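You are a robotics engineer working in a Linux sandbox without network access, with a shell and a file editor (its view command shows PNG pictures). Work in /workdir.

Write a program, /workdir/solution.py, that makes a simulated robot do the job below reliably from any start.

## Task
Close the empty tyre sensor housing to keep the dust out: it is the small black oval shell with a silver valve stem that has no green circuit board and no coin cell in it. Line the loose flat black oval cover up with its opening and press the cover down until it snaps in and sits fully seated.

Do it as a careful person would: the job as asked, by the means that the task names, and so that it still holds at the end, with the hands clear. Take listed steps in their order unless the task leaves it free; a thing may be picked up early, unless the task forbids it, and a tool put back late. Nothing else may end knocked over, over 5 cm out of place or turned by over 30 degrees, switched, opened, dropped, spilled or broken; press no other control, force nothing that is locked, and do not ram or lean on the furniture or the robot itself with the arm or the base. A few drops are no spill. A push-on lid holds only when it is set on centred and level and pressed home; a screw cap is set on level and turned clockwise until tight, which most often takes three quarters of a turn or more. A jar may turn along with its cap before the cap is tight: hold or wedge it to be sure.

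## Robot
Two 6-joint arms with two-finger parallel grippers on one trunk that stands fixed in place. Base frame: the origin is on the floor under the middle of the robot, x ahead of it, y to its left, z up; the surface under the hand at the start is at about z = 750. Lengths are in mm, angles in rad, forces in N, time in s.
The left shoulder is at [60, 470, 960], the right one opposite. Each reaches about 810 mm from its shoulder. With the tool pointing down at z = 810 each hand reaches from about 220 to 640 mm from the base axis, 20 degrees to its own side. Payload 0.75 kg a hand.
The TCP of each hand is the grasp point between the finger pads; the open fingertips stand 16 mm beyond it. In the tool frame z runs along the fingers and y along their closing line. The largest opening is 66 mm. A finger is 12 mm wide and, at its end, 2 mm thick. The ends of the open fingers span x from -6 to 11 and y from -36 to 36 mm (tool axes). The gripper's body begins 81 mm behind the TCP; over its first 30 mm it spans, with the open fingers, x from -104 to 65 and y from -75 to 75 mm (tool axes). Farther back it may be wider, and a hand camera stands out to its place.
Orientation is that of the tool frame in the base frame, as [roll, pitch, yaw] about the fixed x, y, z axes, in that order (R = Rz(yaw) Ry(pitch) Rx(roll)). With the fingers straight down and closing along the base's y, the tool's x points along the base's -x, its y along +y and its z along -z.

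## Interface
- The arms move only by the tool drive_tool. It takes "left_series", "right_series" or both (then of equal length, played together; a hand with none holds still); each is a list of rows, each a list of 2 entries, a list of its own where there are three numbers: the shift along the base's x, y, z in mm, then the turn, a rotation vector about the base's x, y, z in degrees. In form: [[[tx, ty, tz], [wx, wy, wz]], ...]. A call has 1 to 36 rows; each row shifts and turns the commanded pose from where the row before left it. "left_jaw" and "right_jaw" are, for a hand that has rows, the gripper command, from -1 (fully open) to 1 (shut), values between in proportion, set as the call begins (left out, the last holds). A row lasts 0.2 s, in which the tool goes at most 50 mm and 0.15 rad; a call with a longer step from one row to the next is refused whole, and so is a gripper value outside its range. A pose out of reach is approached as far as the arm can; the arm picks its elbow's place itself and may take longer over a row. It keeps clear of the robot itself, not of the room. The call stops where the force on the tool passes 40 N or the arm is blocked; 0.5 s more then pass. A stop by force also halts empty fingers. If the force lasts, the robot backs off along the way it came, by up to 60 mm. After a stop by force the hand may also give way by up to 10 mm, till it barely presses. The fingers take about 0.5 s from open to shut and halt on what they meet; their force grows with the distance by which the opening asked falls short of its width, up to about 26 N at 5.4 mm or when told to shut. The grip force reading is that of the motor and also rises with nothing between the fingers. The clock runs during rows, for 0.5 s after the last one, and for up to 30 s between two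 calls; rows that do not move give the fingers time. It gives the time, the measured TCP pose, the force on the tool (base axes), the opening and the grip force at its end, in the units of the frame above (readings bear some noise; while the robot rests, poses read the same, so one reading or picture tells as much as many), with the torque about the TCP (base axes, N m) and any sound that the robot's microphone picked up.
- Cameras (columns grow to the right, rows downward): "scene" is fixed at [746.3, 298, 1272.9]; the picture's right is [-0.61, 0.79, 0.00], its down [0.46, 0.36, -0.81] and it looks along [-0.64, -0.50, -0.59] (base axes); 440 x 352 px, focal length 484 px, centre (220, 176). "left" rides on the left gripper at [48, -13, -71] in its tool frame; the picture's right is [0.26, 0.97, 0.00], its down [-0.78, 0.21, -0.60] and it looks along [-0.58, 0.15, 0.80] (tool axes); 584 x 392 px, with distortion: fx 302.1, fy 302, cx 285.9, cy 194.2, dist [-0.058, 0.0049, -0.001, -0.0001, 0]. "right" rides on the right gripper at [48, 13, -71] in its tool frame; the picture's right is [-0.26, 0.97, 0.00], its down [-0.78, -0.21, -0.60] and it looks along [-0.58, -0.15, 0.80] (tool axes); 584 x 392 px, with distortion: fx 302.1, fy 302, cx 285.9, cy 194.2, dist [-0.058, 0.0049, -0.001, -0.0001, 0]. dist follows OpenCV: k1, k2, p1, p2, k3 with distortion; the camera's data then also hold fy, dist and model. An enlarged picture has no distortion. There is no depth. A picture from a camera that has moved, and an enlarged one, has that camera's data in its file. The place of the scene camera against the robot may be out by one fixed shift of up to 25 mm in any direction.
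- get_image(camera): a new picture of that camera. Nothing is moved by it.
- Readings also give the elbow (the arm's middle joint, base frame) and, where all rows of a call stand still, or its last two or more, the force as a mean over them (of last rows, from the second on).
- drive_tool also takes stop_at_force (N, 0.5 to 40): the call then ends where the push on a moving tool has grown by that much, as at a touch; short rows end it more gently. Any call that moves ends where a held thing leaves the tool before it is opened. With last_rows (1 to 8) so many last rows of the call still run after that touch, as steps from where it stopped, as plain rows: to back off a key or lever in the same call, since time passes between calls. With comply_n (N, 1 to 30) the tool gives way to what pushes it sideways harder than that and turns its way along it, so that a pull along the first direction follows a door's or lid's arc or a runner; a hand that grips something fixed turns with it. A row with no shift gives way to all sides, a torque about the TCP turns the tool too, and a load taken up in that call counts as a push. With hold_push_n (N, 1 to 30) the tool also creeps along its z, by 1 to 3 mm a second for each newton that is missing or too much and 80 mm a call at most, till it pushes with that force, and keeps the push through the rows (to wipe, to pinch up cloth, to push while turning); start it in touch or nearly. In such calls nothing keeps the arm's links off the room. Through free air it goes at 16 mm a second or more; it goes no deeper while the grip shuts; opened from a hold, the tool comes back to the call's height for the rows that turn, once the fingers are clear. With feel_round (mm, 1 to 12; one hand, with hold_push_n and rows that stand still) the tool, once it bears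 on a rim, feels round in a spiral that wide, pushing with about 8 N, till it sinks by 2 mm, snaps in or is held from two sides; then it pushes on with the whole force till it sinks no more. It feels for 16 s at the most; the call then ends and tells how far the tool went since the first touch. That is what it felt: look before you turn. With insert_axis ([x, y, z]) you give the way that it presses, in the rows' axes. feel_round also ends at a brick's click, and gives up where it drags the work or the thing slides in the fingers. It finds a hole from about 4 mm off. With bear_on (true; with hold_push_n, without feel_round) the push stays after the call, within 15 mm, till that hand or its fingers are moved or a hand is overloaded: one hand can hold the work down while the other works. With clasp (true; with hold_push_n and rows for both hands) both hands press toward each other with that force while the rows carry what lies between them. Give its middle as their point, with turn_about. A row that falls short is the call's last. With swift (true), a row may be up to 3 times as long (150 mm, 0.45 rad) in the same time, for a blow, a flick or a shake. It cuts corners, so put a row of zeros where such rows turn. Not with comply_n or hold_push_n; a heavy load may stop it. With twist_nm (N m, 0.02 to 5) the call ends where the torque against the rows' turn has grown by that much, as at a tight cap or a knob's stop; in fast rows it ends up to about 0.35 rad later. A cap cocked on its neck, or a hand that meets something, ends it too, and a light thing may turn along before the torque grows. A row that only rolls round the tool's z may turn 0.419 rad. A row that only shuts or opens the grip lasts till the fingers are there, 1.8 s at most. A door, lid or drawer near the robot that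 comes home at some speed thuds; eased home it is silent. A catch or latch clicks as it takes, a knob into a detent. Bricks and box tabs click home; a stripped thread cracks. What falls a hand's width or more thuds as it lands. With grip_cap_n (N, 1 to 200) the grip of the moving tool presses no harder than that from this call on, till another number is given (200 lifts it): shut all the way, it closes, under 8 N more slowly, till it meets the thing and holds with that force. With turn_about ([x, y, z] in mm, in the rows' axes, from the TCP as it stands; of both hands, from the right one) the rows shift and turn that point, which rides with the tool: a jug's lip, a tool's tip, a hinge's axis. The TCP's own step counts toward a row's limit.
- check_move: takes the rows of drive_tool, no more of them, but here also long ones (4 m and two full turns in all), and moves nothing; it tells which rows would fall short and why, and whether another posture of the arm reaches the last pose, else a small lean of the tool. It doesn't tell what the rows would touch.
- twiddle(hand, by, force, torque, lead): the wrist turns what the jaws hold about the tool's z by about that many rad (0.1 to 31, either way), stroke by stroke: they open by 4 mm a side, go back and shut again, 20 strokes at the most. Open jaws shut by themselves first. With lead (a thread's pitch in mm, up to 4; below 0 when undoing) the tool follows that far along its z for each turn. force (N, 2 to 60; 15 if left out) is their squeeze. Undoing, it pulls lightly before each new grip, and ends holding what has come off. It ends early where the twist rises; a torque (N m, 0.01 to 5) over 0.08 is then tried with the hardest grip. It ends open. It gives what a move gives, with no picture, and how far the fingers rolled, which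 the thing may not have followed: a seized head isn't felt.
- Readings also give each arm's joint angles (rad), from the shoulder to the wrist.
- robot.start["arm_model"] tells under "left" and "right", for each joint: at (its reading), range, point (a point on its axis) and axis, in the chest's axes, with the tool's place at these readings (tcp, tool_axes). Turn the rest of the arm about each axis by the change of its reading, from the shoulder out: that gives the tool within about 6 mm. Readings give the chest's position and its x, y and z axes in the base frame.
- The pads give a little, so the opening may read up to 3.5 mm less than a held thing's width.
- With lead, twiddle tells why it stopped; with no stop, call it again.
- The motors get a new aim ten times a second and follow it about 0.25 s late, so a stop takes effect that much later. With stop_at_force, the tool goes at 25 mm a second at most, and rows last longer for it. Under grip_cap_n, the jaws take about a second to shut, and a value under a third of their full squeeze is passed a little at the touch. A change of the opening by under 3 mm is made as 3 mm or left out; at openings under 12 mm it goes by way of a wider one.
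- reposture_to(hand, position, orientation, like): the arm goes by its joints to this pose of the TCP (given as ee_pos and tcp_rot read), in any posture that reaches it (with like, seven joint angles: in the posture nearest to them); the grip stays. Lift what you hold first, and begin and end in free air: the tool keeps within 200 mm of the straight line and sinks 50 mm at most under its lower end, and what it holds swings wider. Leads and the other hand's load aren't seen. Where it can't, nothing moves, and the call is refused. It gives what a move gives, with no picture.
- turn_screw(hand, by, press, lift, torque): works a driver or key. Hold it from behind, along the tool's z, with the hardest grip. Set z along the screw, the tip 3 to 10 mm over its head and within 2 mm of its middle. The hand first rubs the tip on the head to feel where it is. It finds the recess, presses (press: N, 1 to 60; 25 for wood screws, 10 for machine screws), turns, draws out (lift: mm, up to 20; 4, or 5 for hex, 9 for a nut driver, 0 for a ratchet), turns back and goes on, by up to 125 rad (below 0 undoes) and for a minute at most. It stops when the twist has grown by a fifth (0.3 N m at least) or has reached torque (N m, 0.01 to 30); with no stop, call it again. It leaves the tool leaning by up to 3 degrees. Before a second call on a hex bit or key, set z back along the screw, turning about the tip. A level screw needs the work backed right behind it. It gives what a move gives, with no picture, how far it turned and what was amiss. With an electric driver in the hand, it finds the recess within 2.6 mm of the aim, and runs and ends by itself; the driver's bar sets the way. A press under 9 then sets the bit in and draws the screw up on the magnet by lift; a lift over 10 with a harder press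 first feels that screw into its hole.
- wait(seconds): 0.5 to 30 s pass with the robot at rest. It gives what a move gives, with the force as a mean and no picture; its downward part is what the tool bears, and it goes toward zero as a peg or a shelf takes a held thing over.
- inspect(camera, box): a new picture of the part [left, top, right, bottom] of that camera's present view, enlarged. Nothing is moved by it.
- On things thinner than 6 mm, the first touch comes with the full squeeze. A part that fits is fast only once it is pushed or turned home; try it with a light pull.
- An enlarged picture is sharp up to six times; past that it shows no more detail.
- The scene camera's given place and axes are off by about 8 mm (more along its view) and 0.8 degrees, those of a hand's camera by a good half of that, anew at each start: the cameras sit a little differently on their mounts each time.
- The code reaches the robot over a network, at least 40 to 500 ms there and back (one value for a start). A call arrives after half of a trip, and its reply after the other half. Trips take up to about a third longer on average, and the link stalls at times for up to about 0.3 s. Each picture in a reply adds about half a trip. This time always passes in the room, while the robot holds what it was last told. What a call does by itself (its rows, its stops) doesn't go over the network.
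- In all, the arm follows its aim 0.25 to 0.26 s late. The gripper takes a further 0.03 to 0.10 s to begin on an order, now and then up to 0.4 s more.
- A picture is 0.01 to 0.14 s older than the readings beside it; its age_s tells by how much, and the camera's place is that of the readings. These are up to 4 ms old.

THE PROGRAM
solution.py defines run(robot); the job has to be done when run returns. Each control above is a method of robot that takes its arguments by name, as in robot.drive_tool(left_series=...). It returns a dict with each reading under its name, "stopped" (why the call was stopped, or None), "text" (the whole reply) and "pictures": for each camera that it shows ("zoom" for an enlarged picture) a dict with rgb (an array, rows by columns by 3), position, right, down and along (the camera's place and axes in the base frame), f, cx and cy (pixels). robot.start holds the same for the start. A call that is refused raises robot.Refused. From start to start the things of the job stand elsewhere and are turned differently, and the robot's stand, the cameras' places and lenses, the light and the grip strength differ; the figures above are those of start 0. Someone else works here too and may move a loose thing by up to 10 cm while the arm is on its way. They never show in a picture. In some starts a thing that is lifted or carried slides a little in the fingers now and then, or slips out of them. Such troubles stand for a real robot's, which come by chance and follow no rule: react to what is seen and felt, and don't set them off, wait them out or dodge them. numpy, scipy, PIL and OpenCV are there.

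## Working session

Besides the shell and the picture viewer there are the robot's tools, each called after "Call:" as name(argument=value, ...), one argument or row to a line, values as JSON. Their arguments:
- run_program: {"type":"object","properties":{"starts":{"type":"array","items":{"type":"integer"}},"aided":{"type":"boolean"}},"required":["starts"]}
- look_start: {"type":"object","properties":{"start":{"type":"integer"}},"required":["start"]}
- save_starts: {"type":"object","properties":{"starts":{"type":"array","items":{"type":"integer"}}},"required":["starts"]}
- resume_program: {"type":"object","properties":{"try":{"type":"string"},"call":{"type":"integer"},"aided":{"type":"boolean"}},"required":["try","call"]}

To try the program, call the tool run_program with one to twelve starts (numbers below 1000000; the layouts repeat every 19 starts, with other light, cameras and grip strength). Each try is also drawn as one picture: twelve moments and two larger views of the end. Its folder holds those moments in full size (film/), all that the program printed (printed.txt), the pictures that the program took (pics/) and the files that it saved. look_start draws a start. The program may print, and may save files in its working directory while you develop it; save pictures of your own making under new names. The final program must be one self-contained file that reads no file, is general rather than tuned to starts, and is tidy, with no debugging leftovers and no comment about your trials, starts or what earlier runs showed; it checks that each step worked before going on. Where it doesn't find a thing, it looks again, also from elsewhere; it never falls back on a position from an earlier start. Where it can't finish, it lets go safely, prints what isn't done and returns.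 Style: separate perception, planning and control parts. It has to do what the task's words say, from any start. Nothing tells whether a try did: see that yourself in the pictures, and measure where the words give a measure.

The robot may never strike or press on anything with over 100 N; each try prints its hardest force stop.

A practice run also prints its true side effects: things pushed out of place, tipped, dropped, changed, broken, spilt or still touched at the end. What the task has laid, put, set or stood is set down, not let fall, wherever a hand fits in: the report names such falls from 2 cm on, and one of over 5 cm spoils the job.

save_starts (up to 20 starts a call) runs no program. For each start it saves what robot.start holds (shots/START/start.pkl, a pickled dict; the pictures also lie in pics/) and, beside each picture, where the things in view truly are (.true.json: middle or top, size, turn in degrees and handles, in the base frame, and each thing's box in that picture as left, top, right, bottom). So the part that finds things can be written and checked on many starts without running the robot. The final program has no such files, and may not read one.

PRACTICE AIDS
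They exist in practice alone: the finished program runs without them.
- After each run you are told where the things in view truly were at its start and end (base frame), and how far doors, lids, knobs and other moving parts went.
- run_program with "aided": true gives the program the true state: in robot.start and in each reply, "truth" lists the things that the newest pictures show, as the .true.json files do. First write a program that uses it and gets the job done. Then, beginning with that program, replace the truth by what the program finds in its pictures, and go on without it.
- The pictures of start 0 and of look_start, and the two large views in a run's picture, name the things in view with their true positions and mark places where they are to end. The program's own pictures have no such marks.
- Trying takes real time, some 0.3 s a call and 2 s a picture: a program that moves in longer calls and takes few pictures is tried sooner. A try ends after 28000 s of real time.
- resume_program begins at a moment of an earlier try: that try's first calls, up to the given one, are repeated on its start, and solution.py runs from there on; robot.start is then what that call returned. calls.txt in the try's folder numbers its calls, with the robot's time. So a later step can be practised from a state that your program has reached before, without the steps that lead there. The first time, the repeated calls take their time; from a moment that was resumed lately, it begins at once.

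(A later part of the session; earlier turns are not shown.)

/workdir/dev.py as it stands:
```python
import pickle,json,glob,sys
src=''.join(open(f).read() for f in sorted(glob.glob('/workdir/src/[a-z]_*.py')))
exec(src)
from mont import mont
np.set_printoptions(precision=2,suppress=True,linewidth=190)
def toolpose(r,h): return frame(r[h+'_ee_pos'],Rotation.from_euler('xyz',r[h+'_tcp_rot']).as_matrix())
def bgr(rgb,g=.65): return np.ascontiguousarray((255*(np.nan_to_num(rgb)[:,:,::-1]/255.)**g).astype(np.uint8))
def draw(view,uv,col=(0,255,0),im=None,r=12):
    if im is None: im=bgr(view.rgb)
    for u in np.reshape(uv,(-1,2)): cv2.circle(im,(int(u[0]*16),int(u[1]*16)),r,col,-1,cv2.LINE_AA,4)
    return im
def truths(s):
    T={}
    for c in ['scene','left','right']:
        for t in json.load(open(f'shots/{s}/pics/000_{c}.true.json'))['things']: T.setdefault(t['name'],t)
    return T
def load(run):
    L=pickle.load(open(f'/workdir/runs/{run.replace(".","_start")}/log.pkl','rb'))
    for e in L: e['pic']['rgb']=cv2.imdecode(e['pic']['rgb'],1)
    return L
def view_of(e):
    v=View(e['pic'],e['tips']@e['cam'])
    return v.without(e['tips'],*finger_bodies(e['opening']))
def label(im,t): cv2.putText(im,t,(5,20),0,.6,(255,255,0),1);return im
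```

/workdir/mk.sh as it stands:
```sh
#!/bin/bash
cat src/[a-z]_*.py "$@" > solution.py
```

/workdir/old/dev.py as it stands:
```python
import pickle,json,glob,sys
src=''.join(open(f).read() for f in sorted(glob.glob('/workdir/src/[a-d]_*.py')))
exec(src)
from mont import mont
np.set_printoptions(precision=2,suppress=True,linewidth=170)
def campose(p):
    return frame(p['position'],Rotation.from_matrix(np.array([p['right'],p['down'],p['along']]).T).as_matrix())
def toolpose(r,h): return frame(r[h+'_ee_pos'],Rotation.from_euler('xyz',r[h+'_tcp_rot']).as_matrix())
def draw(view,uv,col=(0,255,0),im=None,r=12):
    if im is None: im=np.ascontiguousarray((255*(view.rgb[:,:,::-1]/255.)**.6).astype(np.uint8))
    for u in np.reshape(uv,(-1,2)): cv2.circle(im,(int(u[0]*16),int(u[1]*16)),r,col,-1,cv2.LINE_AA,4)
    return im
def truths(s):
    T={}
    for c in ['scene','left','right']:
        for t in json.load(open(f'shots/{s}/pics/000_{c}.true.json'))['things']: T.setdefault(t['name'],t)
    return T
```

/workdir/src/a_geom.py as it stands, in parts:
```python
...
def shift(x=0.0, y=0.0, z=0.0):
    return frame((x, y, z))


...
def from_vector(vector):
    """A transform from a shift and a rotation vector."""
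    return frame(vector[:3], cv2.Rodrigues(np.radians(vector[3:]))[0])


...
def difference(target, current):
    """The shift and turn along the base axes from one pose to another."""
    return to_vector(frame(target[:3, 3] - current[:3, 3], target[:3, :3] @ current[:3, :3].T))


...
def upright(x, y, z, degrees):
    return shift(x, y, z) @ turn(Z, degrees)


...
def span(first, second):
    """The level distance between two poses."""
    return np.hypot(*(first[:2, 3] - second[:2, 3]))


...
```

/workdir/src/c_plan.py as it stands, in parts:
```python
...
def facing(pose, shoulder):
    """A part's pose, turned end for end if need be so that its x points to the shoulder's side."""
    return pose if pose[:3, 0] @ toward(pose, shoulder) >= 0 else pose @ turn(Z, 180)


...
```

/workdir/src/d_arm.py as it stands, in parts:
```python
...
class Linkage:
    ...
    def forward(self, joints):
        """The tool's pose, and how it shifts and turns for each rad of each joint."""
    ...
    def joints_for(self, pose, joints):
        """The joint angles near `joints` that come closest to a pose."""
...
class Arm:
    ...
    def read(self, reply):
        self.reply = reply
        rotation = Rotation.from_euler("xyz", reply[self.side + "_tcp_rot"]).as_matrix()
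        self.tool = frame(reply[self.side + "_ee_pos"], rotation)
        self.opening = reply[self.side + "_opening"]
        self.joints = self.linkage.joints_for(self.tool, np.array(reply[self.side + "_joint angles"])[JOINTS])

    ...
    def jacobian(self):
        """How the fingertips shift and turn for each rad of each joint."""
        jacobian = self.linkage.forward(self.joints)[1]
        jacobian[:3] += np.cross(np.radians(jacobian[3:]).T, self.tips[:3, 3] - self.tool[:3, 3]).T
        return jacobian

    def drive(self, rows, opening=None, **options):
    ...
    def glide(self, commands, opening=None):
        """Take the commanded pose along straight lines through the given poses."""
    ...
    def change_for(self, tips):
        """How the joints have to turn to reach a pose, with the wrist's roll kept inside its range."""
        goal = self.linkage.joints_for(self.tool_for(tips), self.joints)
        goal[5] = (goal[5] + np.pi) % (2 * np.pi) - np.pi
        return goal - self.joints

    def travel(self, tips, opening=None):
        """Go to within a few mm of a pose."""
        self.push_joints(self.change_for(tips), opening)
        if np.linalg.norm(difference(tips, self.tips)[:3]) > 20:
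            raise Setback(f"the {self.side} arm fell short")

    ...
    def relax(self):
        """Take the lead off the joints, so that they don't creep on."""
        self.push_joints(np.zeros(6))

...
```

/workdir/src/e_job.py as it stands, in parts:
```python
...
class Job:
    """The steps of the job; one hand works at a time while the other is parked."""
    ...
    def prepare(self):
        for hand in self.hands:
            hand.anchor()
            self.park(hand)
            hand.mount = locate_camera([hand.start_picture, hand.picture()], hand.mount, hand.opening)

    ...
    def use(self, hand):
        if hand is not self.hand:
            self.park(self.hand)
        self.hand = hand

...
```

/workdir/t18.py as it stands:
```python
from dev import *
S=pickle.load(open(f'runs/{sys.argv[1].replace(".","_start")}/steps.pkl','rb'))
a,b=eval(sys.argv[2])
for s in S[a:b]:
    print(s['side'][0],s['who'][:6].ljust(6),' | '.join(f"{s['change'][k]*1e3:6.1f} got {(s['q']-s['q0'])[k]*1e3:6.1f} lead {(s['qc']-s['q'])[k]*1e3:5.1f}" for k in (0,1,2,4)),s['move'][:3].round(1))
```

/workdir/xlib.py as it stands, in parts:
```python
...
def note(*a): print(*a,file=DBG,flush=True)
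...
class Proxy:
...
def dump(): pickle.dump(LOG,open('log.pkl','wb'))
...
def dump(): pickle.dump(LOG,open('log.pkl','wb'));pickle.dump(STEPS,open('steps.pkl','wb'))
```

```bash
cd /workdir && python3 t18.py 031.22 0,200 | cut -c1-190; python3 - <<'E'
import pickle
s=pickle.load(open('/workdir/shots/0/start.pkl','rb'))
import pprint
pprint.pprint(s['arm_model']['left'])
E
```

```text
l travel -354.7 got -355.0 lead  -1.7 | -871.1 got -898.2 lead -13.9 | 1017.0 got 1016.8 lead  -0.8 | -158.2 got -159.8 lead  -1.5 [-139.7  246.4   15.1]
r travel -483.7 got -477.2 lead  -8.4 | -761.2 got -784.6 lead -17.7 | 1099.5 got 1094.4 lead   4.1 | -350.6 got -347.5 lead  -6.1 [ -78.4 -267.4  -60.2]
l travel  465.1 got  462.3 lead   4.9 |  925.5 got  931.2 lead  -2.7 | -887.6 got -888.7 lead -13.7 |   -9.3 got  -15.3 lead   4.1 [ 101.7 -279.5  -68.2]
l travel    2.7 got    3.4 lead   3.5 |   74.6 got   78.6 lead  -5.0 |   80.5 got   79.1 lead   1.4 | -153.7 got -144.3 lead  -7.1 [ -4.5   0.6 -59. ]
l nudge     0.9 got    0.8 lead   3.8 |    2.5 got    4.0 lead  -5.2 |   -4.8 got   -5.6 lead -12.3 |   -6.3 got   -7.4 lead  -3.2 [ 1.9 -2.4 -0.4]
l nudge     0.3 got    0.2 lead   3.6 |    0.0 got   -0.3 lead -21.5 |   -1.3 got    0.2 lead -14.1 |    0.9 got   -1.1 lead   4.0 [ 0.3 -0.   0.1]
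l relax     0.0 got   -0.3 lead   2.1 |    0.0 got   -1.0 lead -20.5 |    0.0 got    0.7 lead  -7.3 |    0.0 got   -2.6 lead   3.5 [ 0.4 -0.2  0.3]
l nudge     0.4 got    0.2 lead   4.2 |   -6.4 got   -1.6 lead -42.7 |    8.0 got   12.0 lead  -4.1 |    3.3 got    6.3 lead   2.7 [-3.1  4.4 -2.3]
l nudge     0.4 got    1.1 lead   3.4 |   -5.7 got   -4.0 lead -42.9 |   -0.8 got   -3.9 lead -13.8 |   -2.8 got   -6.3 lead   1.2 [ 1.6 -2.9  2.8]
l nudge    -0.3 got   -1.3 lead   0.9 |   -3.1 got   -2.2 lead -43.3 |    3.4 got    3.2 lead  -0.6 |    0.8 got    2.6 lead   3.7 [-0.3  1.6  0.2]
l nudge     0.4 got    0.1 lead   4.7 |   -1.4 got    0.2 lead -44.6 |    1.0 got   -0.4 lead   0.8 |   -1.5 got    0.6 lead  -3.3 [-0.4 -0.4  0. ]
l relax     0.0 got    0.6 lead   2.0 |    0.0 got    0.2 lead -27.4 |    0.0 got   -1.1 lead  -5.5 |    0.0 got    1.2 lead  -0.9 [0.3 0.1 0.2]
l nudge     0.3 got   -0.2 lead   4.7 |   -1.4 got   -1.4 lead -44.3 |    0.0 got    1.3 lead  -7.1 |   -1.8 got   -3.1 lead  -2.3 [-0.1 -0.6  0.3]
l nudge     0.0 got   -0.4 lead   3.0 |    0.0 got   -0.6 lead -26.7 |   -1.4 got    0.3 lead -15.5 |    1.1 got   -0.9 lead   5.4 [0.5 0.2 0.2]
l nudge     0.4 got    2.5 lead   2.8 |    0.0 got   -1.4 lead -25.5 |   -0.9 got   -4.7 lead -11.1 |    0.8 got    0.8 lead   4.4 [-0.2 -2.3  1.9]
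l nudge    -1.7 got   -0.2 lead  -2.1 |    1.1 got    1.1 lead  -8.9 |    2.9 got    4.8 lead  -0.2 |    0.3 got   -0.3 lead   3.3 [-1.2  1.4 -1.8]
l nudge    -1.7 got   -1.6 lead  -1.8 |    0.0 got    0.0 lead -26.0 |    0.0 got   -0.0 lead  -6.5 |   -1.0 got    1.0 lead  -2.5 [0.6 0.7 0. ]
l nudge    -0.5 got   -0.2 lead  -2.1 |    0.0 got    0.0 lead -26.0 |    0.0 got   -0.4 lead  -6.1 |   -1.7 got    0.4 lead  -4.1 [0.1 0.  0.1]
l relax     0.0 got    0.3 lead  -0.2 |    0.0 got   -0.5 lead -25.5 |    0.0 got    0.8 lead  -7.1 |    0.0 got   -2.5 lead   2.0 [ 0.2 -0.2 -0. ]
l nudge    -2.7 got   -2.4 lead  -2.6 |    4.3 got   -0.4 lead  -3.9 |   -7.9 got   -3.0 lead -18.8 |   -1.2 got   -8.0 lead   5.1 [ 2.6 -1.5  1. ]
l nudge    -1.2 got   -1.2 lead  -2.4 |    3.9 got    8.4 lead  -9.8 |   -4.2 got  -12.8 lead  -8.7 |    3.5 got    7.9 lead   4.5 [ 1.6 -1.  -0.6]
l nudge     0.0 got   -0.5 lead   0.0 |    0.0 got    0.1 lead -25.6 |    1.0 got   -0.3 lead   4.0 |    3.6 got    5.1 lead   4.3 [-0.4  1.   0. ]
l nudge     0.0 got   -0.3 lead   0.2 |    0.0 got    0.8 lead -26.4 |    1.0 got   -0.6 lead   5.2 |   -0.2 got    2.8 lead  -1.9 [-0.2  0.4 -0.2]
l relax     0.0 got    0.6 lead  -0.5 |    0.0 got   -1.5 lead -24.6 |    0.0 got    3.5 lead  -5.7 |    0.0 got   -3.2 lead   2.9 [-0.2  0.3 -0.2]
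l nudge     1.7 got   -0.6 lead   4.0 |    1.5 got   -1.0 lead  -5.6 |    0.0 got    4.4 lead  -9.1 |   -0.2 got   -4.4 lead   5.7 [-0.2  0.5 -0.7]
l nudge     1.8 got    2.0 lead   3.1 |    1.0 got    1.3 lead  -6.6 |   -1.3 got   -3.0 lead -13.0 |    0.4 got    1.8 lead   4.7 [-0.4 -1.   0.2]
l nudge     0.4 got   -0.0 lead   3.7 |    0.0 got    0.7 lead -24.1 |    1.1 got    6.4 lead  -4.8 |   -1.0 got   -3.1 lead   3.2 [-1.8  0.7 -2. ]
l nudge     0.0 got    0.2 lead   1.3 |   -0.9 got    0.7 lead -42.5 |   -3.3 got   -8.7 lead -11.8 |    0.6 got    6.2 lead   1.6 [ 1.6 -0.9  2. ]
l nudge     0.3 got    2.2 lead   1.5 |    0.0 got   -0.6 lead -24.5 |    1.1 got    0.7 lead   1.1 |   -1.0 got   -0.4 lead  -2.1 [-0.5 -0.3  0.1]
l nudge    -0.9 got    0.1 lead  -2.9 |    0.0 got   -1.0 lead -23.6 |    1.4 got    1.4 lead   0.9 |   -1.7 got   -0.4 lead  -3.2 [-0.2  0.2  0.1]
l relax     0.0 got   -0.1 lead  -0.5 |    0.0 got   -0.4 lead -23.5 |    0.0 got    0.3 lead  -6.4 |    0.0 got    0.1 lead   0.1 [0.  0.1 0.1]
l travel   37.7 got   36.1 lead   3.1 |  454.0 got  440.2 lead   7.2 | -1052.9 got -1020.8 lead -45.4 |  598.8 got  578.9 lead  23.1 [ 49.4 -98.3  58.6]
l travel    1.6 got    1.3 lead   3.0 |    5.0 got   18.0 lead -10.0 |  185.5 got  173.5 lead   2.7 | -188.8 got -177.6 lead  -4.1 [ -0.7   0.3 -62.5]
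l nudge    -1.3 got    0.2 lead  -2.6 |   -6.0 got   -1.4 lead -44.7 |    2.1 got    8.1 lead  -6.9 |    0.7 got   -4.7 lead   9.6 [ 0.1  1.1 -1.6]
l nudge    -1.1 got   -0.4 lead  -2.9 |   -7.1 got    1.0 lead -51.5 |    0.0 got   -3.3 lead  -8.8 |    1.0 got    5.1 lead   4.7 [-0.1  0.4  0.4]
l nudge    -0.8 got   -0.9 lead  -2.5 |   -6.6 got    0.8 lead -56.4 |    0.0 got   -7.6 lead  -2.1 |   -1.0 got    6.8 lead  -7.6 [0.6 0.1 1.8]
l nudge     0.0 got   -0.4 lead  -0.2 |   -4.7 got  -11.5 lead -47.4 |    1.1 got   13.6 lead -10.0 |   -2.4 got   -9.4 lead   1.6 [ 0.3 -0.1  2.6]
l nudge     0.0 got    0.4 lead  -0.7 |    0.0 got    1.1 lead -33.6 |   -1.1 got   -3.3 lead -18.0 |   -2.0 got   -3.7 lead   1.2 [ 0.5 -1.4  0.3]
l nudge     0.0 got    0.0 lead  -0.6 |   -1.5 got   -3.0 lead -48.7 |    2.6 got    9.2 lead -11.3 |    0.1 got   -3.2 lead   7.3 [-0.5  1.  -1. ]
l relax     0.0 got   -0.2 lead  -0.4 |    0.0 got   -1.3 lead -30.9 |    0.0 got    6.6 lead -22.9 |    0.0 got   -2.5 lead   8.5 [-0.5  0.7 -1.2]
l nudge    -0.7 got   -0.2 lead  -2.9 |   -2.8 got   -3.9 lead -47.1 |   -4.6 got   -5.1 lead -27.4 |   -2.3 got   -7.5 lead  10.0 [ 2.2 -2.6  3.7]
l nudge    -0.4 got   -0.8 lead  -2.4 |    0.0 got   -1.8 lead -28.7 |    0.0 got    4.8 lead -25.4 |    3.3 got    3.2 lead  14.6 [-0.9  1.4 -0.4]
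l nudge     0.0 got   -0.4 lead  -0.1 |    0.0 got    0.2 lead -29.4 |   -0.9 got   -6.0 lead -25.7 |   -1.7 got    0.6 lead   6.2 [ 0.7 -1.1  1.7]
l nudge     0.0 got    0.1 lead  -0.3 |    1.9 got    1.1 lead -11.5 |    0.0 got    0.6 lead -20.8 |    1.0 got    1.6 lead  12.3 [ 0.   0.8 -0.8]
l nudge     0.3 got   -0.2 lead   2.0 |    0.8 got    1.1 lead -12.1 |    0.0 got   -9.5 lead -11.2 |   -0.6 got    4.6 lead   2.5 [ 0.5 -1.1  2.2]
l nudge     0.3 got   -0.1 lead   2.5 |    2.9 got   -0.3 lead  -8.9 |    1.9 got   14.9 lead -20.0 |    0.4 got   -5.9 lead  13.4 [-1.3  1.9 -4.3]
l relax     0.0 got    0.4 lead  -0.1 |    0.0 got    0.1 lead -26.9 |    0.0 got   -5.2 lead -17.9 |    0.0 got    1.4 lead   8.9 [ 0.3 -0.9  1.5]
l nudge     1.0 got   -0.1 lead   3.2 |    0.0 got   -0.9 lead -26.0 |   -2.5 got   -5.3 lead -23.7 |    0.1 got   -1.8 lead  11.3 [ 1.  -1.5  2.1]
l nudge     1.1 got    0.2 lead   3.8 |    1.6 got    4.5 lead -12.2 |    0.0 got  -10.6 lead  -6.9 |    2.9 got   14.0 lead   2.5 [-0.6  0.9  0.5]
l nudge     1.0 got    0.4 lead   4.1 |    2.3 got    4.0 lead -13.1 |    0.0 got   -4.5 lead  -5.6 |   -1.4 got    0.5 lead  -2.0 [ 0.1 -0.5 -1. ]
l nudge     0.7 got    2.0 lead   2.7 |    0.0 got   -0.8 lead -28.8 |    1.8 got    9.6 lead  -7.7 |   -0.4 got   -3.4 lead   3.4 [-1.5  0.7 -2.4]
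l nudge    -0.6 got   -0.4 lead  -1.1 |   -1.4 got   -2.5 lead -44.9 |   -1.9 got    5.2 lead -26.5 |   -0.8 got   -8.4 lead   9.0 [ 0.9 -0.5 -0.1]
l nudge     0.0 got    0.2 lead   0.8 |   -1.9 got   -3.7 lead -43.4 |   -1.2 got   -5.1 lead -20.4 |    2.0 got    4.6 lead   9.4 [ 0.4 -0.5  3.7]
l relax     0.0 got   -0.6 lead   1.4 |    0.0 got   -0.3 lead -26.7 |    0.0 got    4.2 lead -18.8 |    0.0 got    0.6 lead   6.5 [-0.9  0.7 -1.1]
l nudge     3.5 got    2.8 lead   3.9 |    3.0 got   -1.3 lead  -5.5 |    1.0 got   19.6 lead -29.1 |   -1.7 got  -12.3 lead  14.3 [-2.3  0.7 -5.1]
l nudge     1.4 got    0.5 lead   4.6 |   -1.7 got   -1.5 lead -41.0 |   -3.6 got   -1.1 lead -37.0 |   -1.0 got   -1.6 lead  11.9 [ 0.3 -0.8  1.2]
l nudge     1.1 got    0.1 lead   5.3 |    0.0 got   -2.1 lead -21.8 |   -3.7 got    1.5 lead -41.5 |    1.1 got   -1.1 lead  19.8 [-0.2 -0.3  0.8]
l nudge     0.9 got   -0.4 lead   6.3 |    0.0 got    3.2 lead -25.6 |   -1.5 got  -14.5 lead -27.0 |   -0.7 got    5.5 lead   7.6 [ 1.2 -1.5  2.5]
l nudge     1.2 got    2.2 lead   4.9 |    1.7 got    0.3 lead  -6.2 |    1.8 got   11.8 lead -26.8 |    1.6 got   -4.7 lead  21.0 [-1.8  1.  -3.7]
l nudge    -0.3 got   -0.3 lead   1.2 |   -1.4 got    1.1 lead -43.2 |   -2.0 got  -25.3 lead -14.6 |    0.7 got   15.5 lead   3.4 [ 1.7 -2.   6.9]
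l relax     0.0 got    0.0 lead   3.2 |    0.0 got   -1.1 lead -24.3 |    0.0 got   -4.8 lead -16.0 |    0.0 got    0.7 lead   5.4 [ 0.4 -1.1  2.1]
l nudge    -4.6 got   -3.0 lead  -0.4 |    4.3 got   -1.2 lead  -2.2 |    6.3 got   31.3 lead -35.5 |    2.9 got   -8.8 lead  20.3 [-1.3  5.9 -8.6]
l nudge    -2.2 got   -0.9 lead  -1.2 |   -2.2 got   -1.9 lead -38.1 |   -4.4 got    2.0 lead -40.9 |   -1.9 got   -5.1 lead  14.0 [ 0.9 -0.4  0.5]
l nudge    -1.5 got   -1.0 lead  -1.4 |   -2.0 got   -1.6 lead -38.4 |   -3.4 got   -1.7 lead -40.7 |   -0.0 got   -1.2 lead  17.1 [ 0.8 -0.5  1.4]
l nudge    -0.9 got   -0.7 lead  -1.5 |    0.0 got   -1.3 lead -20.0 |   -3.4 got   -3.7 lead -39.9 |    2.0 got    2.9 lead  18.9 [ 0.7 -0.   1.9]
l relax     0.0 got   -0.5 lead   1.1 |    0.0 got    0.7 lead -21.0 |    0.0 got   -1.3 lead -31.6 |    0.0 got    3.0 lead  13.2 [-0.6  0.1  0. ]
l travel    0.0 got   -0.2 lead   1.2 |  -10.5 got  -19.7 lead -28.6 |  -71.5 got  -50.5 lead -59.9 |   81.9 got   67.4 lead  31.6 [-0.2  0.6 26.6]
l travel -502.0 got -505.3 lead   2.4 | -1396.8 got -1396.9 lead -31.2 | 1687.1 got 1646.8 lead   5.3 | -286.0 got -275.4 lead  10.5 [-140.8  374.8  102.5]
r travel  445.0 got  440.3 lead   2.1 |  983.7 got  992.1 lead  -5.5 | -987.4 got -992.4 lead  -6.4 |   28.9 got   32.7 lead  -3.0 [117.7 287.8 -69. ]
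r travel    4.6 got    3.4 lead   2.0 |   66.4 got   72.8 lead  -9.3 |   87.5 got   86.5 lead   7.1 | -161.1 got -158.6 lead -10.4 [ -1.9   0.1 -60.2]
r nudge     2.0 got    4.7 lead  -1.1 |   -3.5 got   -1.6 lead -43.3 |   -3.7 got   -2.3 lead  -8.6 |   -0.1 got   -2.6 lead  -4.5 [0.2 1.8 1.4]
r nudge    -0.4 got   -0.2 lead  -4.5 |   -2.4 got   -0.5 lead -44.6 |   -1.6 got   -0.9 lead  -8.9 |    1.5 got   -0.1 lead  -0.2 [0.1 0.4 0.5]
r nudge    -0.4 got    0.2 lead  -5.0 |   -1.9 got   -0.1 lead -45.9 |   -1.0 got   -4.6 lead  -5.0 |    1.7 got    4.7 lead  -3.7 [0.3 0.5 1.3]
r nudge    -0.6 got   -2.9 lead  -2.6 |    0.0 got   -0.2 lead -28.1 |    0.0 got    1.2 lead  -0.3 |    1.2 got   -0.8 lead  -0.7 [ 0.1 -0.4 -0.2]
r relax     0.0 got   -0.5 lead  -0.7 |    0.0 got    0.5 lead -28.6 |    0.0 got    1.7 lead  -1.6 |    0.0 got   -1.4 lead  -3.0 [ 0.1 -0.5 -0.7]
r nudge     0.0 got   -0.0 lead  -0.9 |   -6.4 got   -4.4 lead -47.5 |    5.1 got    5.8 lead   5.1 |    3.3 got    3.5 lead  -0.6 [-1.8 -1.3  0.6]
r nudge     0.0 got   -0.6 lead  -0.3 |   -3.3 got   -7.6 lead -42.7 |    1.2 got    7.4 lead  -0.9 |   -0.4 got   -1.7 lead  -3.5 [-0.2 -1.4  1.7]
r nudge     0.7 got    2.5 lead  -0.3 |    1.3 got   -0.4 lead  -8.2 |   -2.2 got   -1.1 lead -14.2 |   -2.2 got   -6.0 lead  -1.8 [0.8 1.6 0.5]
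r nudge     0.0 got   -0.8 lead  -1.0 |    0.8 got    1.1 lead  -9.0 |    0.0 got   -3.1 lead  -3.7 |    0.9 got    9.8 lead  -5.9 [-0.7 -1.   0.3]
r nudge     0.0 got   -0.6 lead  -0.6 |    1.3 got   -0.3 lead  -7.2 |    0.0 got    0.2 lead  -4.9 |   -3.8 got   -8.3 lead  -4.7 [0.6 1.8 0.1]
r nudge     0.0 got    0.7 lead  -1.5 |    0.9 got    0.3 lead  -7.2 |    1.2 got    2.0 lead   1.4 |    1.1 got    4.8 lead  -3.7 [-0.4 -2.  -0.7]
r relax     0.0 got   -0.5 lead  -0.8 |    0.0 got   -0.1 lead -24.3 |    0.0 got    0.9 lead  -6.3 |    0.0 got   -2.0 lead  -3.6 [-0.3  0.4 -0.2]
r nudge    -3.1 got   -6.2 lead   0.2 |    6.6 got    1.1 lead  -1.8 |   -6.4 got   -6.0 lead -13.4 |   -4.1 got   -6.5 lead  -4.8 [4.4 0.7 1.1]
r nudge     1.4 got    1.6 lead   3.0 |    5.5 got    2.6 lead  -0.6 |   -1.4 got   -2.2 lead -12.5 |    0.7 got    0.3 lead  -0.1 [-0.3  0.7 -0.7]
r nudge     0.5 got    0.4 lead   3.2 |    3.6 got    6.9 lead  -4.7 |    0.0 got   -0.7 lead  -5.1 |    0.9 got    3.3 lead  -2.0 [-0.8 -1.2 -3.2]
r nudge     0.0 got    0.3 lead   0.8 |    0.0 got   -0.3 lead -20.4 |   -2.7 got   -4.3 lead -10.7 |    2.2 got    3.3 lead  -2.0 [0.6 0.6 1.3]
r nudge     0.7 got    1.4 lead   2.2 |    0.0 got   -0.0 lead -20.5 |    1.0 got    1.9 lead   1.9 |   -0.7 got   -3.6 lead  -4.0 [-0.7  0.7 -0.5]
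r nudge    -0.7 got   -0.5 lead  -1.8 |    0.0 got   -0.1 lead -20.4 |    0.0 got    1.3 lead  -6.1 |    1.3 got   -1.2 lead   2.8 [ 0.1 -0.3 -0.3]
r relax     0.0 got    0.1 lead   0.1 |    0.0 got    0.2 lead -20.6 |    0.0 got   -0.4 lead  -5.2 |    0.0 got    1.0 lead  -1.9 [ 0.  -0.1 -0. ]
r nudge    -0.9 got    0.6 lead  -3.4 |   -3.3 got   -0.3 lead -40.6 |    0.0 got   -0.6 lead  -4.8 |    3.9 got    6.0 lead  -0.8 [-0.8 -0.7  0.3]
r nudge    -1.5 got   -3.0 lead  -1.4 |   -2.8 got   -0.7 lead -41.8 |    0.0 got    1.2 lead  -6.1 |   -0.3 got   -3.0 lead  -1.5 [ 0.8 -0.2  0. ]
r nudge     0.4 got    0.5 lead   2.0 |   -2.8 got    0.2 lead -44.2 |    0.0 got   -2.3 lead  -3.5 |    0.8 got    7.9 lead  -5.9 [-0.4 -0.9  0.5]
r nudge     0.3 got    0.8 lead   1.6 |   -1.4 got   -2.0 lead -42.7 |   -1.1 got   -8.9 lead  -3.4 |   -1.9 got   -2.8 lead  -8.3 [2.  3.4 3.4]
r nudge    -0.3 got    0.2 lead  -2.4 |    0.0 got   -0.2 lead -25.7 |    6.3 got   13.8 lead   0.8 |    0.1 got   -4.9 lead  -0.4 [-2.3 -2.8 -3.7]
r nudge    -0.4 got   -0.4 lead  -2.6 |   -1.3 got    0.2 lead -44.2 |   -2.1 got   -8.0 lead  -5.0 |    0.7 got    4.8 lead  -4.1 [1.  1.4 2.1]
r relax     0.0 got   -0.4 lead  -0.2 |    0.0 got   -1.4 lead -25.3 |    0.0 got   -1.4 lead   1.6 |    0.0 got   -2.1 lead  -2.8 [0.8 0.8 1.1]
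r nudge     3.7 got    3.4 lead   2.1 |    0.0 got    0.6 lead -26.4 |    5.1 got    5.8 lead   7.4 |   -0.3 got    2.3 lead  -6.7 [-2.8 -1.  -1.9]
r nudge     1.4 got    0.3 lead   3.0 |    0.0 got   -0.4 lead -25.8 |    0.0 got    3.2 lead  -2.6 |   -1.8 got   -6.9 lead  -3.1 [-0.4  0.9 -0.7]
r relax     0.0 got    0.3 lead   0.4 |    0.0 got   -0.3 lead -25.7 |    0.0 got    0.8 lead  -2.4 |    0.0 got   -0.6 lead  -1.1 [-0.2  0.  -0.1]
r travel   43.8 got   42.9 lead   3.4 |  318.9 got  336.6 lead -26.5 | -796.6 got -825.3 lead  19.5 |  479.2 got  493.1 lead -12.1 [35.2 79.8 58. ]
r travel    0.9 got    0.9 lead   3.1 |    2.6 got   12.6 lead -28.8 |  190.1 got  200.1 lead   4.9 | -195.6 got -201.1 lead  -8.4 [ -3.7  -2.6 -67. ]
r nudge    -0.3 got    0.9 lead  -1.9 |  -11.2 got  -14.6 lead -56.4 |   -4.6 got   -5.6 lead  -5.2 |    2.8 got    3.2 lead  -4.5 [1.6 2.2 9.9]
r nudge    -0.5 got   -0.9 lead  -1.3 |    0.0 got    0.1 lead -40.6 |    0.7 got    5.4 lead   3.8 |   -0.8 got   -7.4 lead  -3.1 [ 0.9 -0.5 -1.7]
r nudge     0.3 got    1.5 lead   1.4 |   -1.5 got   -0.6 lead -58.4 |   -1.0 got   -4.0 lead  -5.9 |    2.8 got    3.1 lead  -0.0 [-1.2  1.5  1.5]
r nudge    -1.2 got    0.2 lead  -3.6 |    0.0 got   -3.0 lead -38.1 |    0.0 got   10.2 lead -10.0 |    2.3 got   -5.2 lead   7.5 [-0.1 -1.4 -1.3]
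r nudge    -1.1 got   -0.1 lead  -4.2 |    0.0 got   -0.9 lead -38.1 |   -3.3 got    0.1 lead -17.2 |    2.0 got    0.8 lead   6.5 [ 0.  -0.1  0.5]
r nudge    -1.0 got   -0.2 lead  -4.7 |    0.0 got    0.6 lead -39.0 |   -2.0 got   -6.8 lead -11.4 |    0.2 got    1.2 lead   2.6 [0.9 1.1 1.7]
r relax     0.0 got    0.1 lead  -2.5 |    0.0 got    1.1 lead -39.9 |    0.0 got   -3.0 lead  -2.8 |    0.0 got    2.0 lead   0.4 [0.1 0.2 0.3]
r nudge    -3.3 got   -3.0 lead  -4.8 |    1.7 got   -0.4 lead -20.5 |    0.9 got    2.8 lead   1.4 |    2.2 got    8.8 lead  -2.6 [-0.6 -2.7 -0.6]
r nudge    -1.4 got   -3.4 lead  -2.7 |    2.8 got   -0.4 lead -17.9 |   -2.9 got   -2.3 lead -12.7 |   -3.4 got   -6.7 lead  -3.3 [2.9 0.4 0.9]
r nudge     1.2 got    0.8 lead   1.2 |    2.6 got   -1.5 lead -14.8 |    0.0 got   -1.2 lead  -4.3 |    1.0 got    5.5 lead  -2.9 [-0.8 -0.2  1.2]
r nudge     0.7 got    1.4 lead   0.3 |    4.3 got    1.6 lead -13.4 |    0.0 got   -2.8 lead  -1.9 |   -2.5 got   -2.2 lead  -7.8 [ 0.1  1.1 -0.1]
r nudge    -0.3 got   -0.3 lead  -3.3 |    3.5 got    0.6 lead -11.2 |    1.1 got    3.6 lead   1.8 |    0.3 got   -4.2 lead   0.6 [ 0.1 -0.2 -1.4]
r nudge     0.0 got    0.3 lead  -1.8 |    2.2 got    1.0 lead -10.9 |    0.0 got   -0.2 lead  -4.2 |    2.0 got    7.1 lead  -3.6 [-1.2 -1.1 -0.5]
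r relax     0.0 got   -0.1 lead  -1.6 |    0.0 got    0.0 lead -28.3 |    0.0 got   -1.4 lead  -2.9 |    0.0 got   -0.2 lead  -4.9 [0.1 0.4 0.4]
r nudge     4.2 got    3.6 lead   1.0 |    2.5 got    3.5 lead -12.2 |   -2.3 got   -6.7 lead  -5.9 |   -1.7 got   -3.2 lead  -6.4 [-0.4  2.8 -0. ]
r nudge     1.5 got    1.3 lead   1.0 |    0.0 got   -1.9 lead -27.1 |    2.6 got    3.9 lead   5.5 |    1.3 got    4.3 lead  -3.9 [-1.7 -0.9 -0.1]
r nudge     0.5 got   -0.1 lead   1.6 |    2.1 got    9.5 lead -18.1 |   -1.6 got  -18.4 lead   8.7 |   -1.2 got    3.1 lead -13.3 [ 1.6  2.3 -0. ]
r nudge     0.6 got    0.7 lead   1.3 |   -1.0 got    0.8 lead -51.7 |    4.4 got    1.7 lead  18.5 |    4.0 got   12.0 lead -14.0 [-2.  -2.4 -1. ]
r nudge     0.0 got   -0.3 lead  -0.3 |    0.0 got   -1.3 lead -32.9 |    0.0 got    7.5 lead   3.3 |   -3.1 got  -16.6 lead  -4.2 [ 1.   1.5 -1.5]
r nudge     0.3 got    0.7 lead   0.8 |   -3.0 got    1.1 lead -54.3 |    1.5 got    5.3 lead   8.7 |    3.7 got    3.9 lead  -2.5 [-1.5 -1.8 -2.2]
r relax     0.0 got   -0.8 lead   0.0 |    0.0 got   -2.5 lead -33.6 |    0.0 got   16.0 lead -13.2 |    0.0 got  -11.5 lead   6.1 [-0.6 -1.2 -3.3]
r nudge    -1.7 got   -1.3 lead  -2.6 |   -4.7 got   -1.6 lead -54.5 |  -10.8 got  -14.5 lead -10.4 |   -0.6 got    0.9 lead  -0.8 [2.8 2.6 5.2]
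r nudge    -0.8 got   -0.1 lead  -3.1 |   -0.9 got    1.3 lead -55.7 |   -4.1 got  -11.0 lead  -4.6 |    2.7 got    8.5 lead  -1.2 [0.8 0.4 2.5]
r nudge    -0.5 got   -0.9 lead  -2.6 |    1.4 got   -3.7 lead -16.0 |   -1.7 got    4.4 lead -12.8 |    1.5 got   -2.6 lead   4.6 [ 0.7 -0.7  0.8]
r nudge     0.5 got    0.3 lead   1.5 |    2.8 got    0.7 lead -15.4 |   -2.3 got   -1.0 lead -12.3 |    1.1 got    0.7 lead   3.7 [-0.5  0.4 -0.1]
r nudge     0.0 got   -0.4 lead  -0.1 |    2.6 got    0.3 lead -13.8 |   -2.2 got   -0.3 lead -13.9 |    1.1 got   -0.0 lead   4.7 [ 0.2 -0.1 -0.1]
r nudge     0.0 got   -0.0 lead  -0.2 |    2.4 got    0.1 lead -12.1 |   -2.1 got    0.2 lead -15.6 |    1.2 got   -0.3 lead   5.9 [ 0.   0.  -0.1]
r relax     0.0 got    0.5 lead  -0.7 |    0.0 got    1.0 lead -30.8 |    0.0 got   -2.3 lead  -5.6 |    0.0 got    1.9 lead   0.5 [-0.3  0.3  0.1]
r nudge     0.0 got    0.5 lead  -1.0 |   -1.6 got   -0.4 lead -48.7 |    9.8 got   15.2 lead  -4.7 |    5.0 got    2.1 lead   7.0 [-2.3 -3.6 -4.3]
r nudge     0.0 got    0.3 lead  -1.2 |   -3.6 got   -1.6 lead -50.3 |    2.2 got    2.8 lead  -3.7 |   -0.7 got    1.0 lead  -0.8 [-0.5 -0.5  0.1]
r nudge     0.0 got    0.1 lead  -1.2 |   -2.8 got    0.9 lead -53.4 |    0.9 got   -3.4 lead   0.7 |   -2.4 got    2.5 lead  -5.9 [0.1 0.2 0.5]
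r nudge    -0.3 got   -1.3 lead  -1.9 |   -2.4 got   -2.9 lead -51.9 |    1.5 got    1.8 lead  -0.8 |   -2.6 got   -3.3 lead  -3.7 [-0.   0.8  1.1]
r nudge     0.2 got    0.0 lead   1.4 |   -1.2 got   -3.8 lead -49.5 |    2.2 got    7.3 lead  -5.8 |   -1.7 got   -7.7 lead   2.0 [ 1.1 -0.5 -0. ]
r nudge     0.7 got    2.4 lead   0.1 |   -1.0 got   -0.4 lead -50.8 |    1.7 got   -0.3 lead  -2.4 |   -0.3 got    4.2 lead  -2.2 [-1.5  0.1  0.3]
r relax     0.0 got   -0.1 lead  -1.4 |    0.0 got    0.3 lead -34.0 |    0.0 got   -6.0 lead  -4.0 |    0.0 got    4.3 lead  -4.2 [0.4 0.4 1.6]
{'at': [0.89466, 0.23649, 0.0, 1.27968, -0.00052, 1.63764, 0.89343],
 'axis': [[0.0, 0.0, -1.0],
          [0.78, 0.6258, 0.0],
          [0.0, 0.0, 0.0],
          [0.78, 0.6258, 0.0],
          [-0.6249, 0.7788, -0.0546],
          [0.78, 0.6258, 0.0005],
          [0.0073, -0.0099, 0.9999]],
 'point': [[60.0, 470.0, -48.1],
           [60.0, 470.0, 0.0],
           [60.0, 470.0, 0.0],
           [140.2, 370.0, 277.7],
           [265.2, 214.3, 288.6],
           [327.7, 136.4, 294.1],
           [326.9, 137.4, 189.3]],
 'range': [[-3.05433, 3.05433],
           [-1.81514, 1.22173],
           [0.0, 0.0],
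           [0.03491, 3.10669],
           [-3.05433, 3.05433],
           [-1.8326, 2.19911],
           [-3.05433, 3.05433]],
 'slides': [False, False, False, False, False, False, False],
 'tcp': [326.3, 138.4, 94.3],
 'tool_axes': [[-1.0, 0.0004, 0.0065],
               [0.0004, 1.0, 0.0099],
               [-0.0065, 0.0099, -0.9999]]}
```

```bash
cd /workdir && cat > x5.py <<'E'
def cycle(h,q,back,still=3):
    rows=[]
    for joints,n in ((q-back,2),(q-back,1),(q,3),(q,still)):
        c=h.linkage.forward(joints)[0];st=difference(c,h.command);h.command=c
        rows+=[[list(st[:3]/n),list(st[3:]/n)]]*n
    h.drive(rows)
def run(robot):
  robot=Proxy(robot);rng=np.random.default_rng(1)
  try:
    j=Job(robot);j.prepare()
    for h,pts in ((j.hands[0],[(350,60),(400,0)]),(j.hands[1],[(400,-10)])):
      j.use(h)
      for x,y in pts:
        g=facing(upright(x,y,830,0),h.shoulder)
        h.travel(shift(z=60)@g);h.travel(g)
        for sg in (1,-1):
          sign=np.array([1,1,sg,1,1,1])
          back=np.array([8,50,22,10,12,10])*1e-3*sign
          q=h.joints+h.bias+h.FRICTION*sign
          note('POSE',h.side,x,y,round(span(g,h.shoulder)),sg)
          for k in range(3):
            cycle(h,q,back);note(' same',difference(h.tips,g))
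          for k in range(3):
            q=q+h.change_for(g);cycle(h,q,back);note(' corr',difference(h.tips,g))
          for s in (0.5,2):
            h.read(robot.wait(seconds=s));note(' wait',s,difference(h.tips,g))
          for m in range(2):
            g2=g@from_vector(np.r_[rng.uniform(-2,2,3),rng.uniform(-1,1,3)])
            cycle(h,q,back)
            for k in range(3):
              q=q+h.change_for(g2);cycle(h,q,back);note(' new ',k,difference(h.tips,g2))
  except Exception as e: print(traceback.format_exc())
  finally: dump()
E
./mk.sh xlib.py x5.py
```

```text
(no output)
```

Call:
run_program(
  starts=[22],
  aided=true,
)

```text
start 22: the program ran to its end; ended at 261 s after 110 calls; force stops 0; side effects: none; picture: runs/032_start22/film.png
truly, at the start (base frame, mm): empty sensor housing middle [376.0, -116.0, 763.0], turned 152.0 degrees; sensor cover middle [400.0, 100.0, 751.0], turned -90.0 degrees; spares box lid middle [620.0, 176.0, 898.0], turned to -0.0 degrees (shut 0.0, open 150.0); valve nut middle [367.0, -126.0, 764.0], turned to 0.0 degrees (shut 0.0, open 720.0); spares box middle [622.0, 184.0, 825.0], turned -21.0 degrees; thread spool middle [664.0, 168.0, 774.0], turned -90.0 degrees; nail brush middle [490.0, 430.0, 767.0], turned -115.0 degrees; zip bag flap middle [626.0, -56.0, 752.0], turned to -0.0 degrees (shut 0.0, open 120.0); zip bag middle [637.0, -70.0, 753.0], turned -90.0 degrees; old coin cell middle [600.0, -156.0, 753.0], turned -77.0 degrees; old coin cell middle [696.0, -13.0, 755.0], turned -83.0 degrees; new coin cell middle [649.0, -85.0, 753.0], turned 28.0 degrees; sensor board middle [606.0, -181.0, 753.0], turned -77.0 degrees; open tyre sensor middle [716.0, -24.0, 763.0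], turned -83.0 degrees; sensor board middle [699.0, -38.0, 755.0], turned -83.0 degrees; valve nut middle [730.0, -28.0, 765.0], turned to 0.0 degrees (shut 0.0, open 720.0)
truly, at the end (base frame, mm): empty sensor housing middle [376.0, -116.0, 763.0], turned 152.0 degrees; sensor cover middle [400.0, 100.0, 751.0], turned -90.0 degrees; valve nut middle [367.0, -126.0, 764.0], turned to 0.0 degrees (shut 0.0, open 720.0); zip bag flap middle [626.0, -56.0, 752.0], turned to -0.0 degrees (shut 0.0, open 120.0); zip bag middle [637.0, -70.0, 753.0], turned -90.0 degrees; new coin cell middle [649.0, -85.0, 753.0], turned 28.0 degrees; lamp switch middle [283.0, 586.0, 786.0], slid to 12.0 (shut 0.0, open 12.0); spares box lid middle [620.0, 176.0, 898.0], turned to -0.0 degrees (shut 0.0, open 150.0); spares box middle [622.0, 184.0, 825.0], turned -21.0 degrees; old coin cell middle [696.0, -13.0, 755.0], turned -83.0 degrees; sensor board middle [699.0, -38.0, 755.0], turned -83.0 degrees; nail brush middle [490.0, 430.0, 767.0], turned -115.0 degrees; open tyre sensor middle [716.0, -24.0, 763.0], turned -83.0 degrees; zip bag flap middle [666.0, -157.0, 752.0], turned to -0.0 degrees (shut 0.0, open 120.0); new coin cell middle [684.0, -137.0, 755.0], turned -66.0 degrees; zip bag middle [699.0, -123.0, 755.0], turned -90.0 degrees
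truly, parts that move: spares box lid turns from 0 (shut) to 150 (open) degrees: -0 at the start, -0 to -0 on the way, -0 at the end; valve nut turns from 0 (shut) to 720 (open) degrees: 0 at the start, 0 to 0 on the way, 0 at the end; zip bag flap turns from 0 (shut) to 120 (open) degrees: -0 at the start, -0 to -0 on the way, -0 at the end; valve nut turns from 0 (shut) to 720 (open) degrees: 0 at the start, 0 to 0 on the way, 0 at the end; valve nut turns from 0 (shut) to 720 (open) degrees: 0 at the start, 0 to 0 on the way, 0 at the end; zip bag flap turns from 0 (shut) to 120 (open) degrees: -0 at the start, -0 to -0 on the way, -0 at the end; zip bag flap turns from 0 (shut) to 120 (open) degrees: -0 at the start, -0 to -0 on the way, -0 at the end; lamp switch slides from 0 (shut) to 12 (open) mm: 12 at the start, 12 to 12 on the way, 12 at the end
```

```bash
cd /workdir && grep -v truth runs/032_start22/dbg.txt | cut -c1-120
```

```text
    travel l [250. 380. 950.] 180 err [ 0.5 -0.3  5.8 -0.7 -1.5  0. ]
    travel r [ 250. -380.  950.] 180 err [ 0.6  1.2  6.4  0.5 -1.4  0. ]
    travel l [350.  60. 890.] 180 err [ 1.3 -0.1 -4.6  0.3  0.1  0. ]
    travel l [350.  60. 830.] 180 err [-1.5 -0.  -0.5  0.3  0.1  0.1]
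POSE left 350 60 502 1
 same [-2.11  0.15 -0.96  0.21  0.4   0.09]
 same [-2.43  2.76 -3.75  0.61  0.46  0.09]
 same [-0.36  1.35 -0.68  0.21  0.23  0.09]
 corr [-1.3   0.02 -2.3   0.09  0.    0.09]
 corr [ 0.76 -0.52  1.58 -0.03 -0.23  0.09]
 corr [-0.    1.18  0.5  -0.09  0.   -0.09]
 wait 0.5 [-0.33  1.4   0.11 -0.02  0.11 -0.09]
 wait 2 [-0.86  1.65 -0.58  0.09  0.23 -0.21]
 new  0 [ 0.3   0.   -0.13  0.12  0.14 -0.05]
 new  1 [ 0.61 -0.12  0.34  0.   -0.26 -0.11]
 new  2 [-1.03  0.65  0.05 -0.11 -0.09 -0.16]
 new  0 [-0.61 -0.73  0.44 -0.05 -0.12  0.13]
 new  1 [ 0.85 -0.43  0.65 -0.05 -0.01  0.13]
 new  2 [-1.88  1.19 -2.33  0.35  0.11  0.02]
POSE left 350 60 502 -1
 same [-1.29  3.   -2.34  1.01 -0.4  -0.2 ]
 same [-2.    2.49 -1.93  1.01 -0.34 -0.09]
 same [-1.14  1.58 -2.12  1.01 -0.23 -0.03]
 corr [ 0.35  0.65 -0.42  0.21 -0.17  0.09]
 corr [-1.03 -0.06 -0.79 -0.21  0.11  0.03]
 corr [ 0.56 -0.68  0.88  0.09 -0.23  0.09]
 wait 0.5 [ 0.56 -0.88  0.98  0.09 -0.23  0.09]
 wait 2 [ 0.36 -1.17  1.08  0.09 -0.23 -0.02]
 new  0 [-1.34  0.33  0.94 -0.   -0.16 -0.3 ]
 new  1 [ 1.3  -0.41 -1.23 -0.    0.07  0.1 ]
 new  2 [ 0.28  0.09 -0.53 -0.    0.13  0.1 ]
 new  0 [ 1.81  1.01  0.5  -0.23 -0.03  0.05]
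 new  1 [ 1.11  0.29 -0.1   0.05 -0.03  0.05]
 new  2 [-1.22  0.61 -0.79 -0.01  0.09 -0.35]
    travel l [400.   0. 890.] 180 err [-0.6 -0.4 -1.7 -0.2  0.2 -0.4]
    travel l [400.   0. 830.] 180 err [ 0.3  1.5 -0.1  0.3  0.   0.1]
POSE left 400 0 580 1
 same [ 0.67  0.79 -1.29  0.32  0.11 -0.03]
 same [ 1.4   1.07 -1.7   0.21 -0.   -0.09]
 same [ 0.27  2.98 -2.29  0.61  0.11 -0.09]
 corr [ 1.7  -1.61  1.5  -0.38 -0.    0.09]
 corr [-0.67  1.76 -3.11  0.21 -0.11 -0.02]
 corr [-2.13 -0.82  2.01 -0.09  0.11 -0.09]
 wait 0.5 [-2.33 -0.68  1.51  0.03  0.11 -0.09]
 wait 2 [-2.56 -0.18  1.12  0.03  0.23 -0.09]
 new  0 [ 0.7  -1.81  1.19 -0.43 -0.17  0.24]
 new  1 [-0.98  0.32 -0.99  0.27  0.13 -0.17]
 new  2 [ 0.79  0.32  1.59 -0.36 -0.11  0.13]
 new  0 [ 0.36  0.76  1.74 -0.16 -0.47  0.29]
 new  1 [ 0.73 -0.7  -1.48  0.06  0.34 -0.52]
 new  2 [-3.47  0.42 -2.42  0.46  0.    0.4 ]
POSE left 400 0 580 -1
 same [-2.05  1.24 -1.15 -0.2  -0.52  1.12]
 same [-1.39  1.54 -1.44 -0.2  -0.4   1.12]
 same [-1.69  2.93 -3.54  0.09 -0.4   1.07]
 corr [ 0.07 -0.39  1.71 -0.32  0.11  0.03]
 corr [-0.77 -0.23 -0.21  0.21 -0.11 -0.09]
 corr [ 0.8   0.6   1.   -0.26 -0.    0.32]
 wait 0.5 [ 0.8   0.4   1.   -0.26 -0.    0.32]
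 wait 2 [ 0.6   0.17  1.   -0.38 -0.    0.21]
 new  0 [-0.56 -1.21  0.14  0.02  0.    0.08]
 new  1 [-0.58  0.15 -0.76  0.25  0.06  0.08]
 new  2 [ 0.32  0.88 -0.66  0.02  0.06  0.13]
 new  0 [-0.14 -0.27 -1.72  0.45  0.43 -0.19]
 new  1 [-0.6   1.   -3.47  0.11 -0.09  0.22]
 new  2 [ 1.87 -1.73  4.14 -0.42  0.02 -0.01]
    travel l [402.  -1. 860.] -180 err [-0.   1.9 -5.   0.2  0.2 -0. ]
    travel l [250. 380. 950.] 180 err [ 6.2 -1.5  7.  -0.4 -1.4  0.3]
    travel r [400. -10. 890.] 180 err [ 1.1 -0.1 -5.8 -0.3  0.2 -0.2]
    travel r [400. -10. 830.] 180 err [-0.3 -2.3 -3.7 -0.5  0.4  0. ]
POSE right 400 -10 572 1
 same [-0.22 -3.63 -4.42 -0.49  0.8  -0.09]
 same [-0.41 -3.66 -3.46 -0.49  0.4   0.21]
 same [ 0.92 -2.99 -3.67 -0.61  0.29  0.21]
 corr [-2.14 -0.96 -3.85 -0.32  0.52 -0.32]
 corr [ 1.23  0.4   3.39  0.49 -0.11  0.38]
 corr [ 0.81 -0.1   2.36  0.02 -0.4   0.09]
 wait 0.5 [ 0.61 -0.2   1.86  0.02 -0.4   0.09]
 wait 2 [ 0.6  -0.43  0.97 -0.09 -0.34  0.09]
 new  0 [-0.7   0.09  3.13  0.48  0.07 -0.  ]
 new  1 [-0.47 -0.08 -1.18 -0.15 -0.05  0.01]
 new  2 [ 0.3  -0.94 -1.36 -0.32  0.06  0.12]
 new  0 [-0.56 -2.71 -5.27 -0.8   0.12  0.13]
 new  1 [ 0.66  2.18  2.31  0.4   0.06 -0.38]
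 new  2 [ 0.34 -0.03  1.99  0.23 -0.22  0.26]
POSE right 400 -10 572 -1
 same [ 3.41  1.17  4.   -0.32 -1.09  0.49]
 same [ 2.56  0.09  2.61 -0.6  -0.92  0.49]
 same [ 2.71  0.24  4.6  -0.43 -1.09  0.37]
 corr [ 0.18  0.82 -0.69  0.09  0.06  0.09]
 corr [-0.68 -1.57 -4.57 -0.26  0.29 -0.03]
 corr [ 0.48  0.56  4.17  0.09 -0.29 -0.32]
 wait 0.5 [ 0.48  0.79  4.17  0.21 -0.29 -0.32]
 wait 2 [ 0.38  1.09  4.17  0.21 -0.29 -0.32]
 new  0 [ 0.42 -0.45 -0.73  0.12  0.21  0.34]
 new  1 [-1.21  0.7  -0.75 -0.17 -0.01 -0.06]
 new  2 [ 0.32 -0.56 -0.76 -0.06 -0.13 -0.06]
 new  0 [-0.58  0.05  0.83 -0.2  -0.18  0.01]
 new  1 [-0.63  0.41 -1.25  0.03 -0.01  0.01]
 new  2 [-0.59  0.41 -0.23  0.03  0.22  0.01]
```

```bash
cd /workdir && cat > x6.py <<'E'
def run(robot):
  robot=Proxy(robot);rng=np.random.default_rng(1)
  try:
    j=Job(robot);j.prepare()
    for h,pts in ((j.hands[0],[(400,0)]),(j.hands[1],[(380,-60)])):
      j.use(h)
      for x,y in pts:
        g=facing(upright(x,y,830,0),h.shoulder)
        h.travel(shift(z=60)@g);h.travel(g);h.relax()
        q=h.linkage.joints_for(h.command,h.joints)
        for k in (3,4,5,0):
          t0=h.tips;J=h.jacobian()[:,k]
          note('JOINT',k,J)
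          c=0
          for d in [1]*8+[-1]*14+[2]*6+[-2]*3:
            q[k]+=d*1e-3;c+=d
            h.glide([h.linkage.forward(q)[0]])
            e=difference(h.tips,t0)
            got=e[5]/J[5] if k==5 else e[:2]@J[:2]/(J[:2]@J[:2])
            note(f' cmd {c:3d} got {got*1e3:5.1f}',e,h.reply[h.side+'_joint angles'])
  except Exception as e: print(traceback.format_exc())
  finally: dump()
E
./mk.sh xlib.py x6.py
```

```text
(no output)
```

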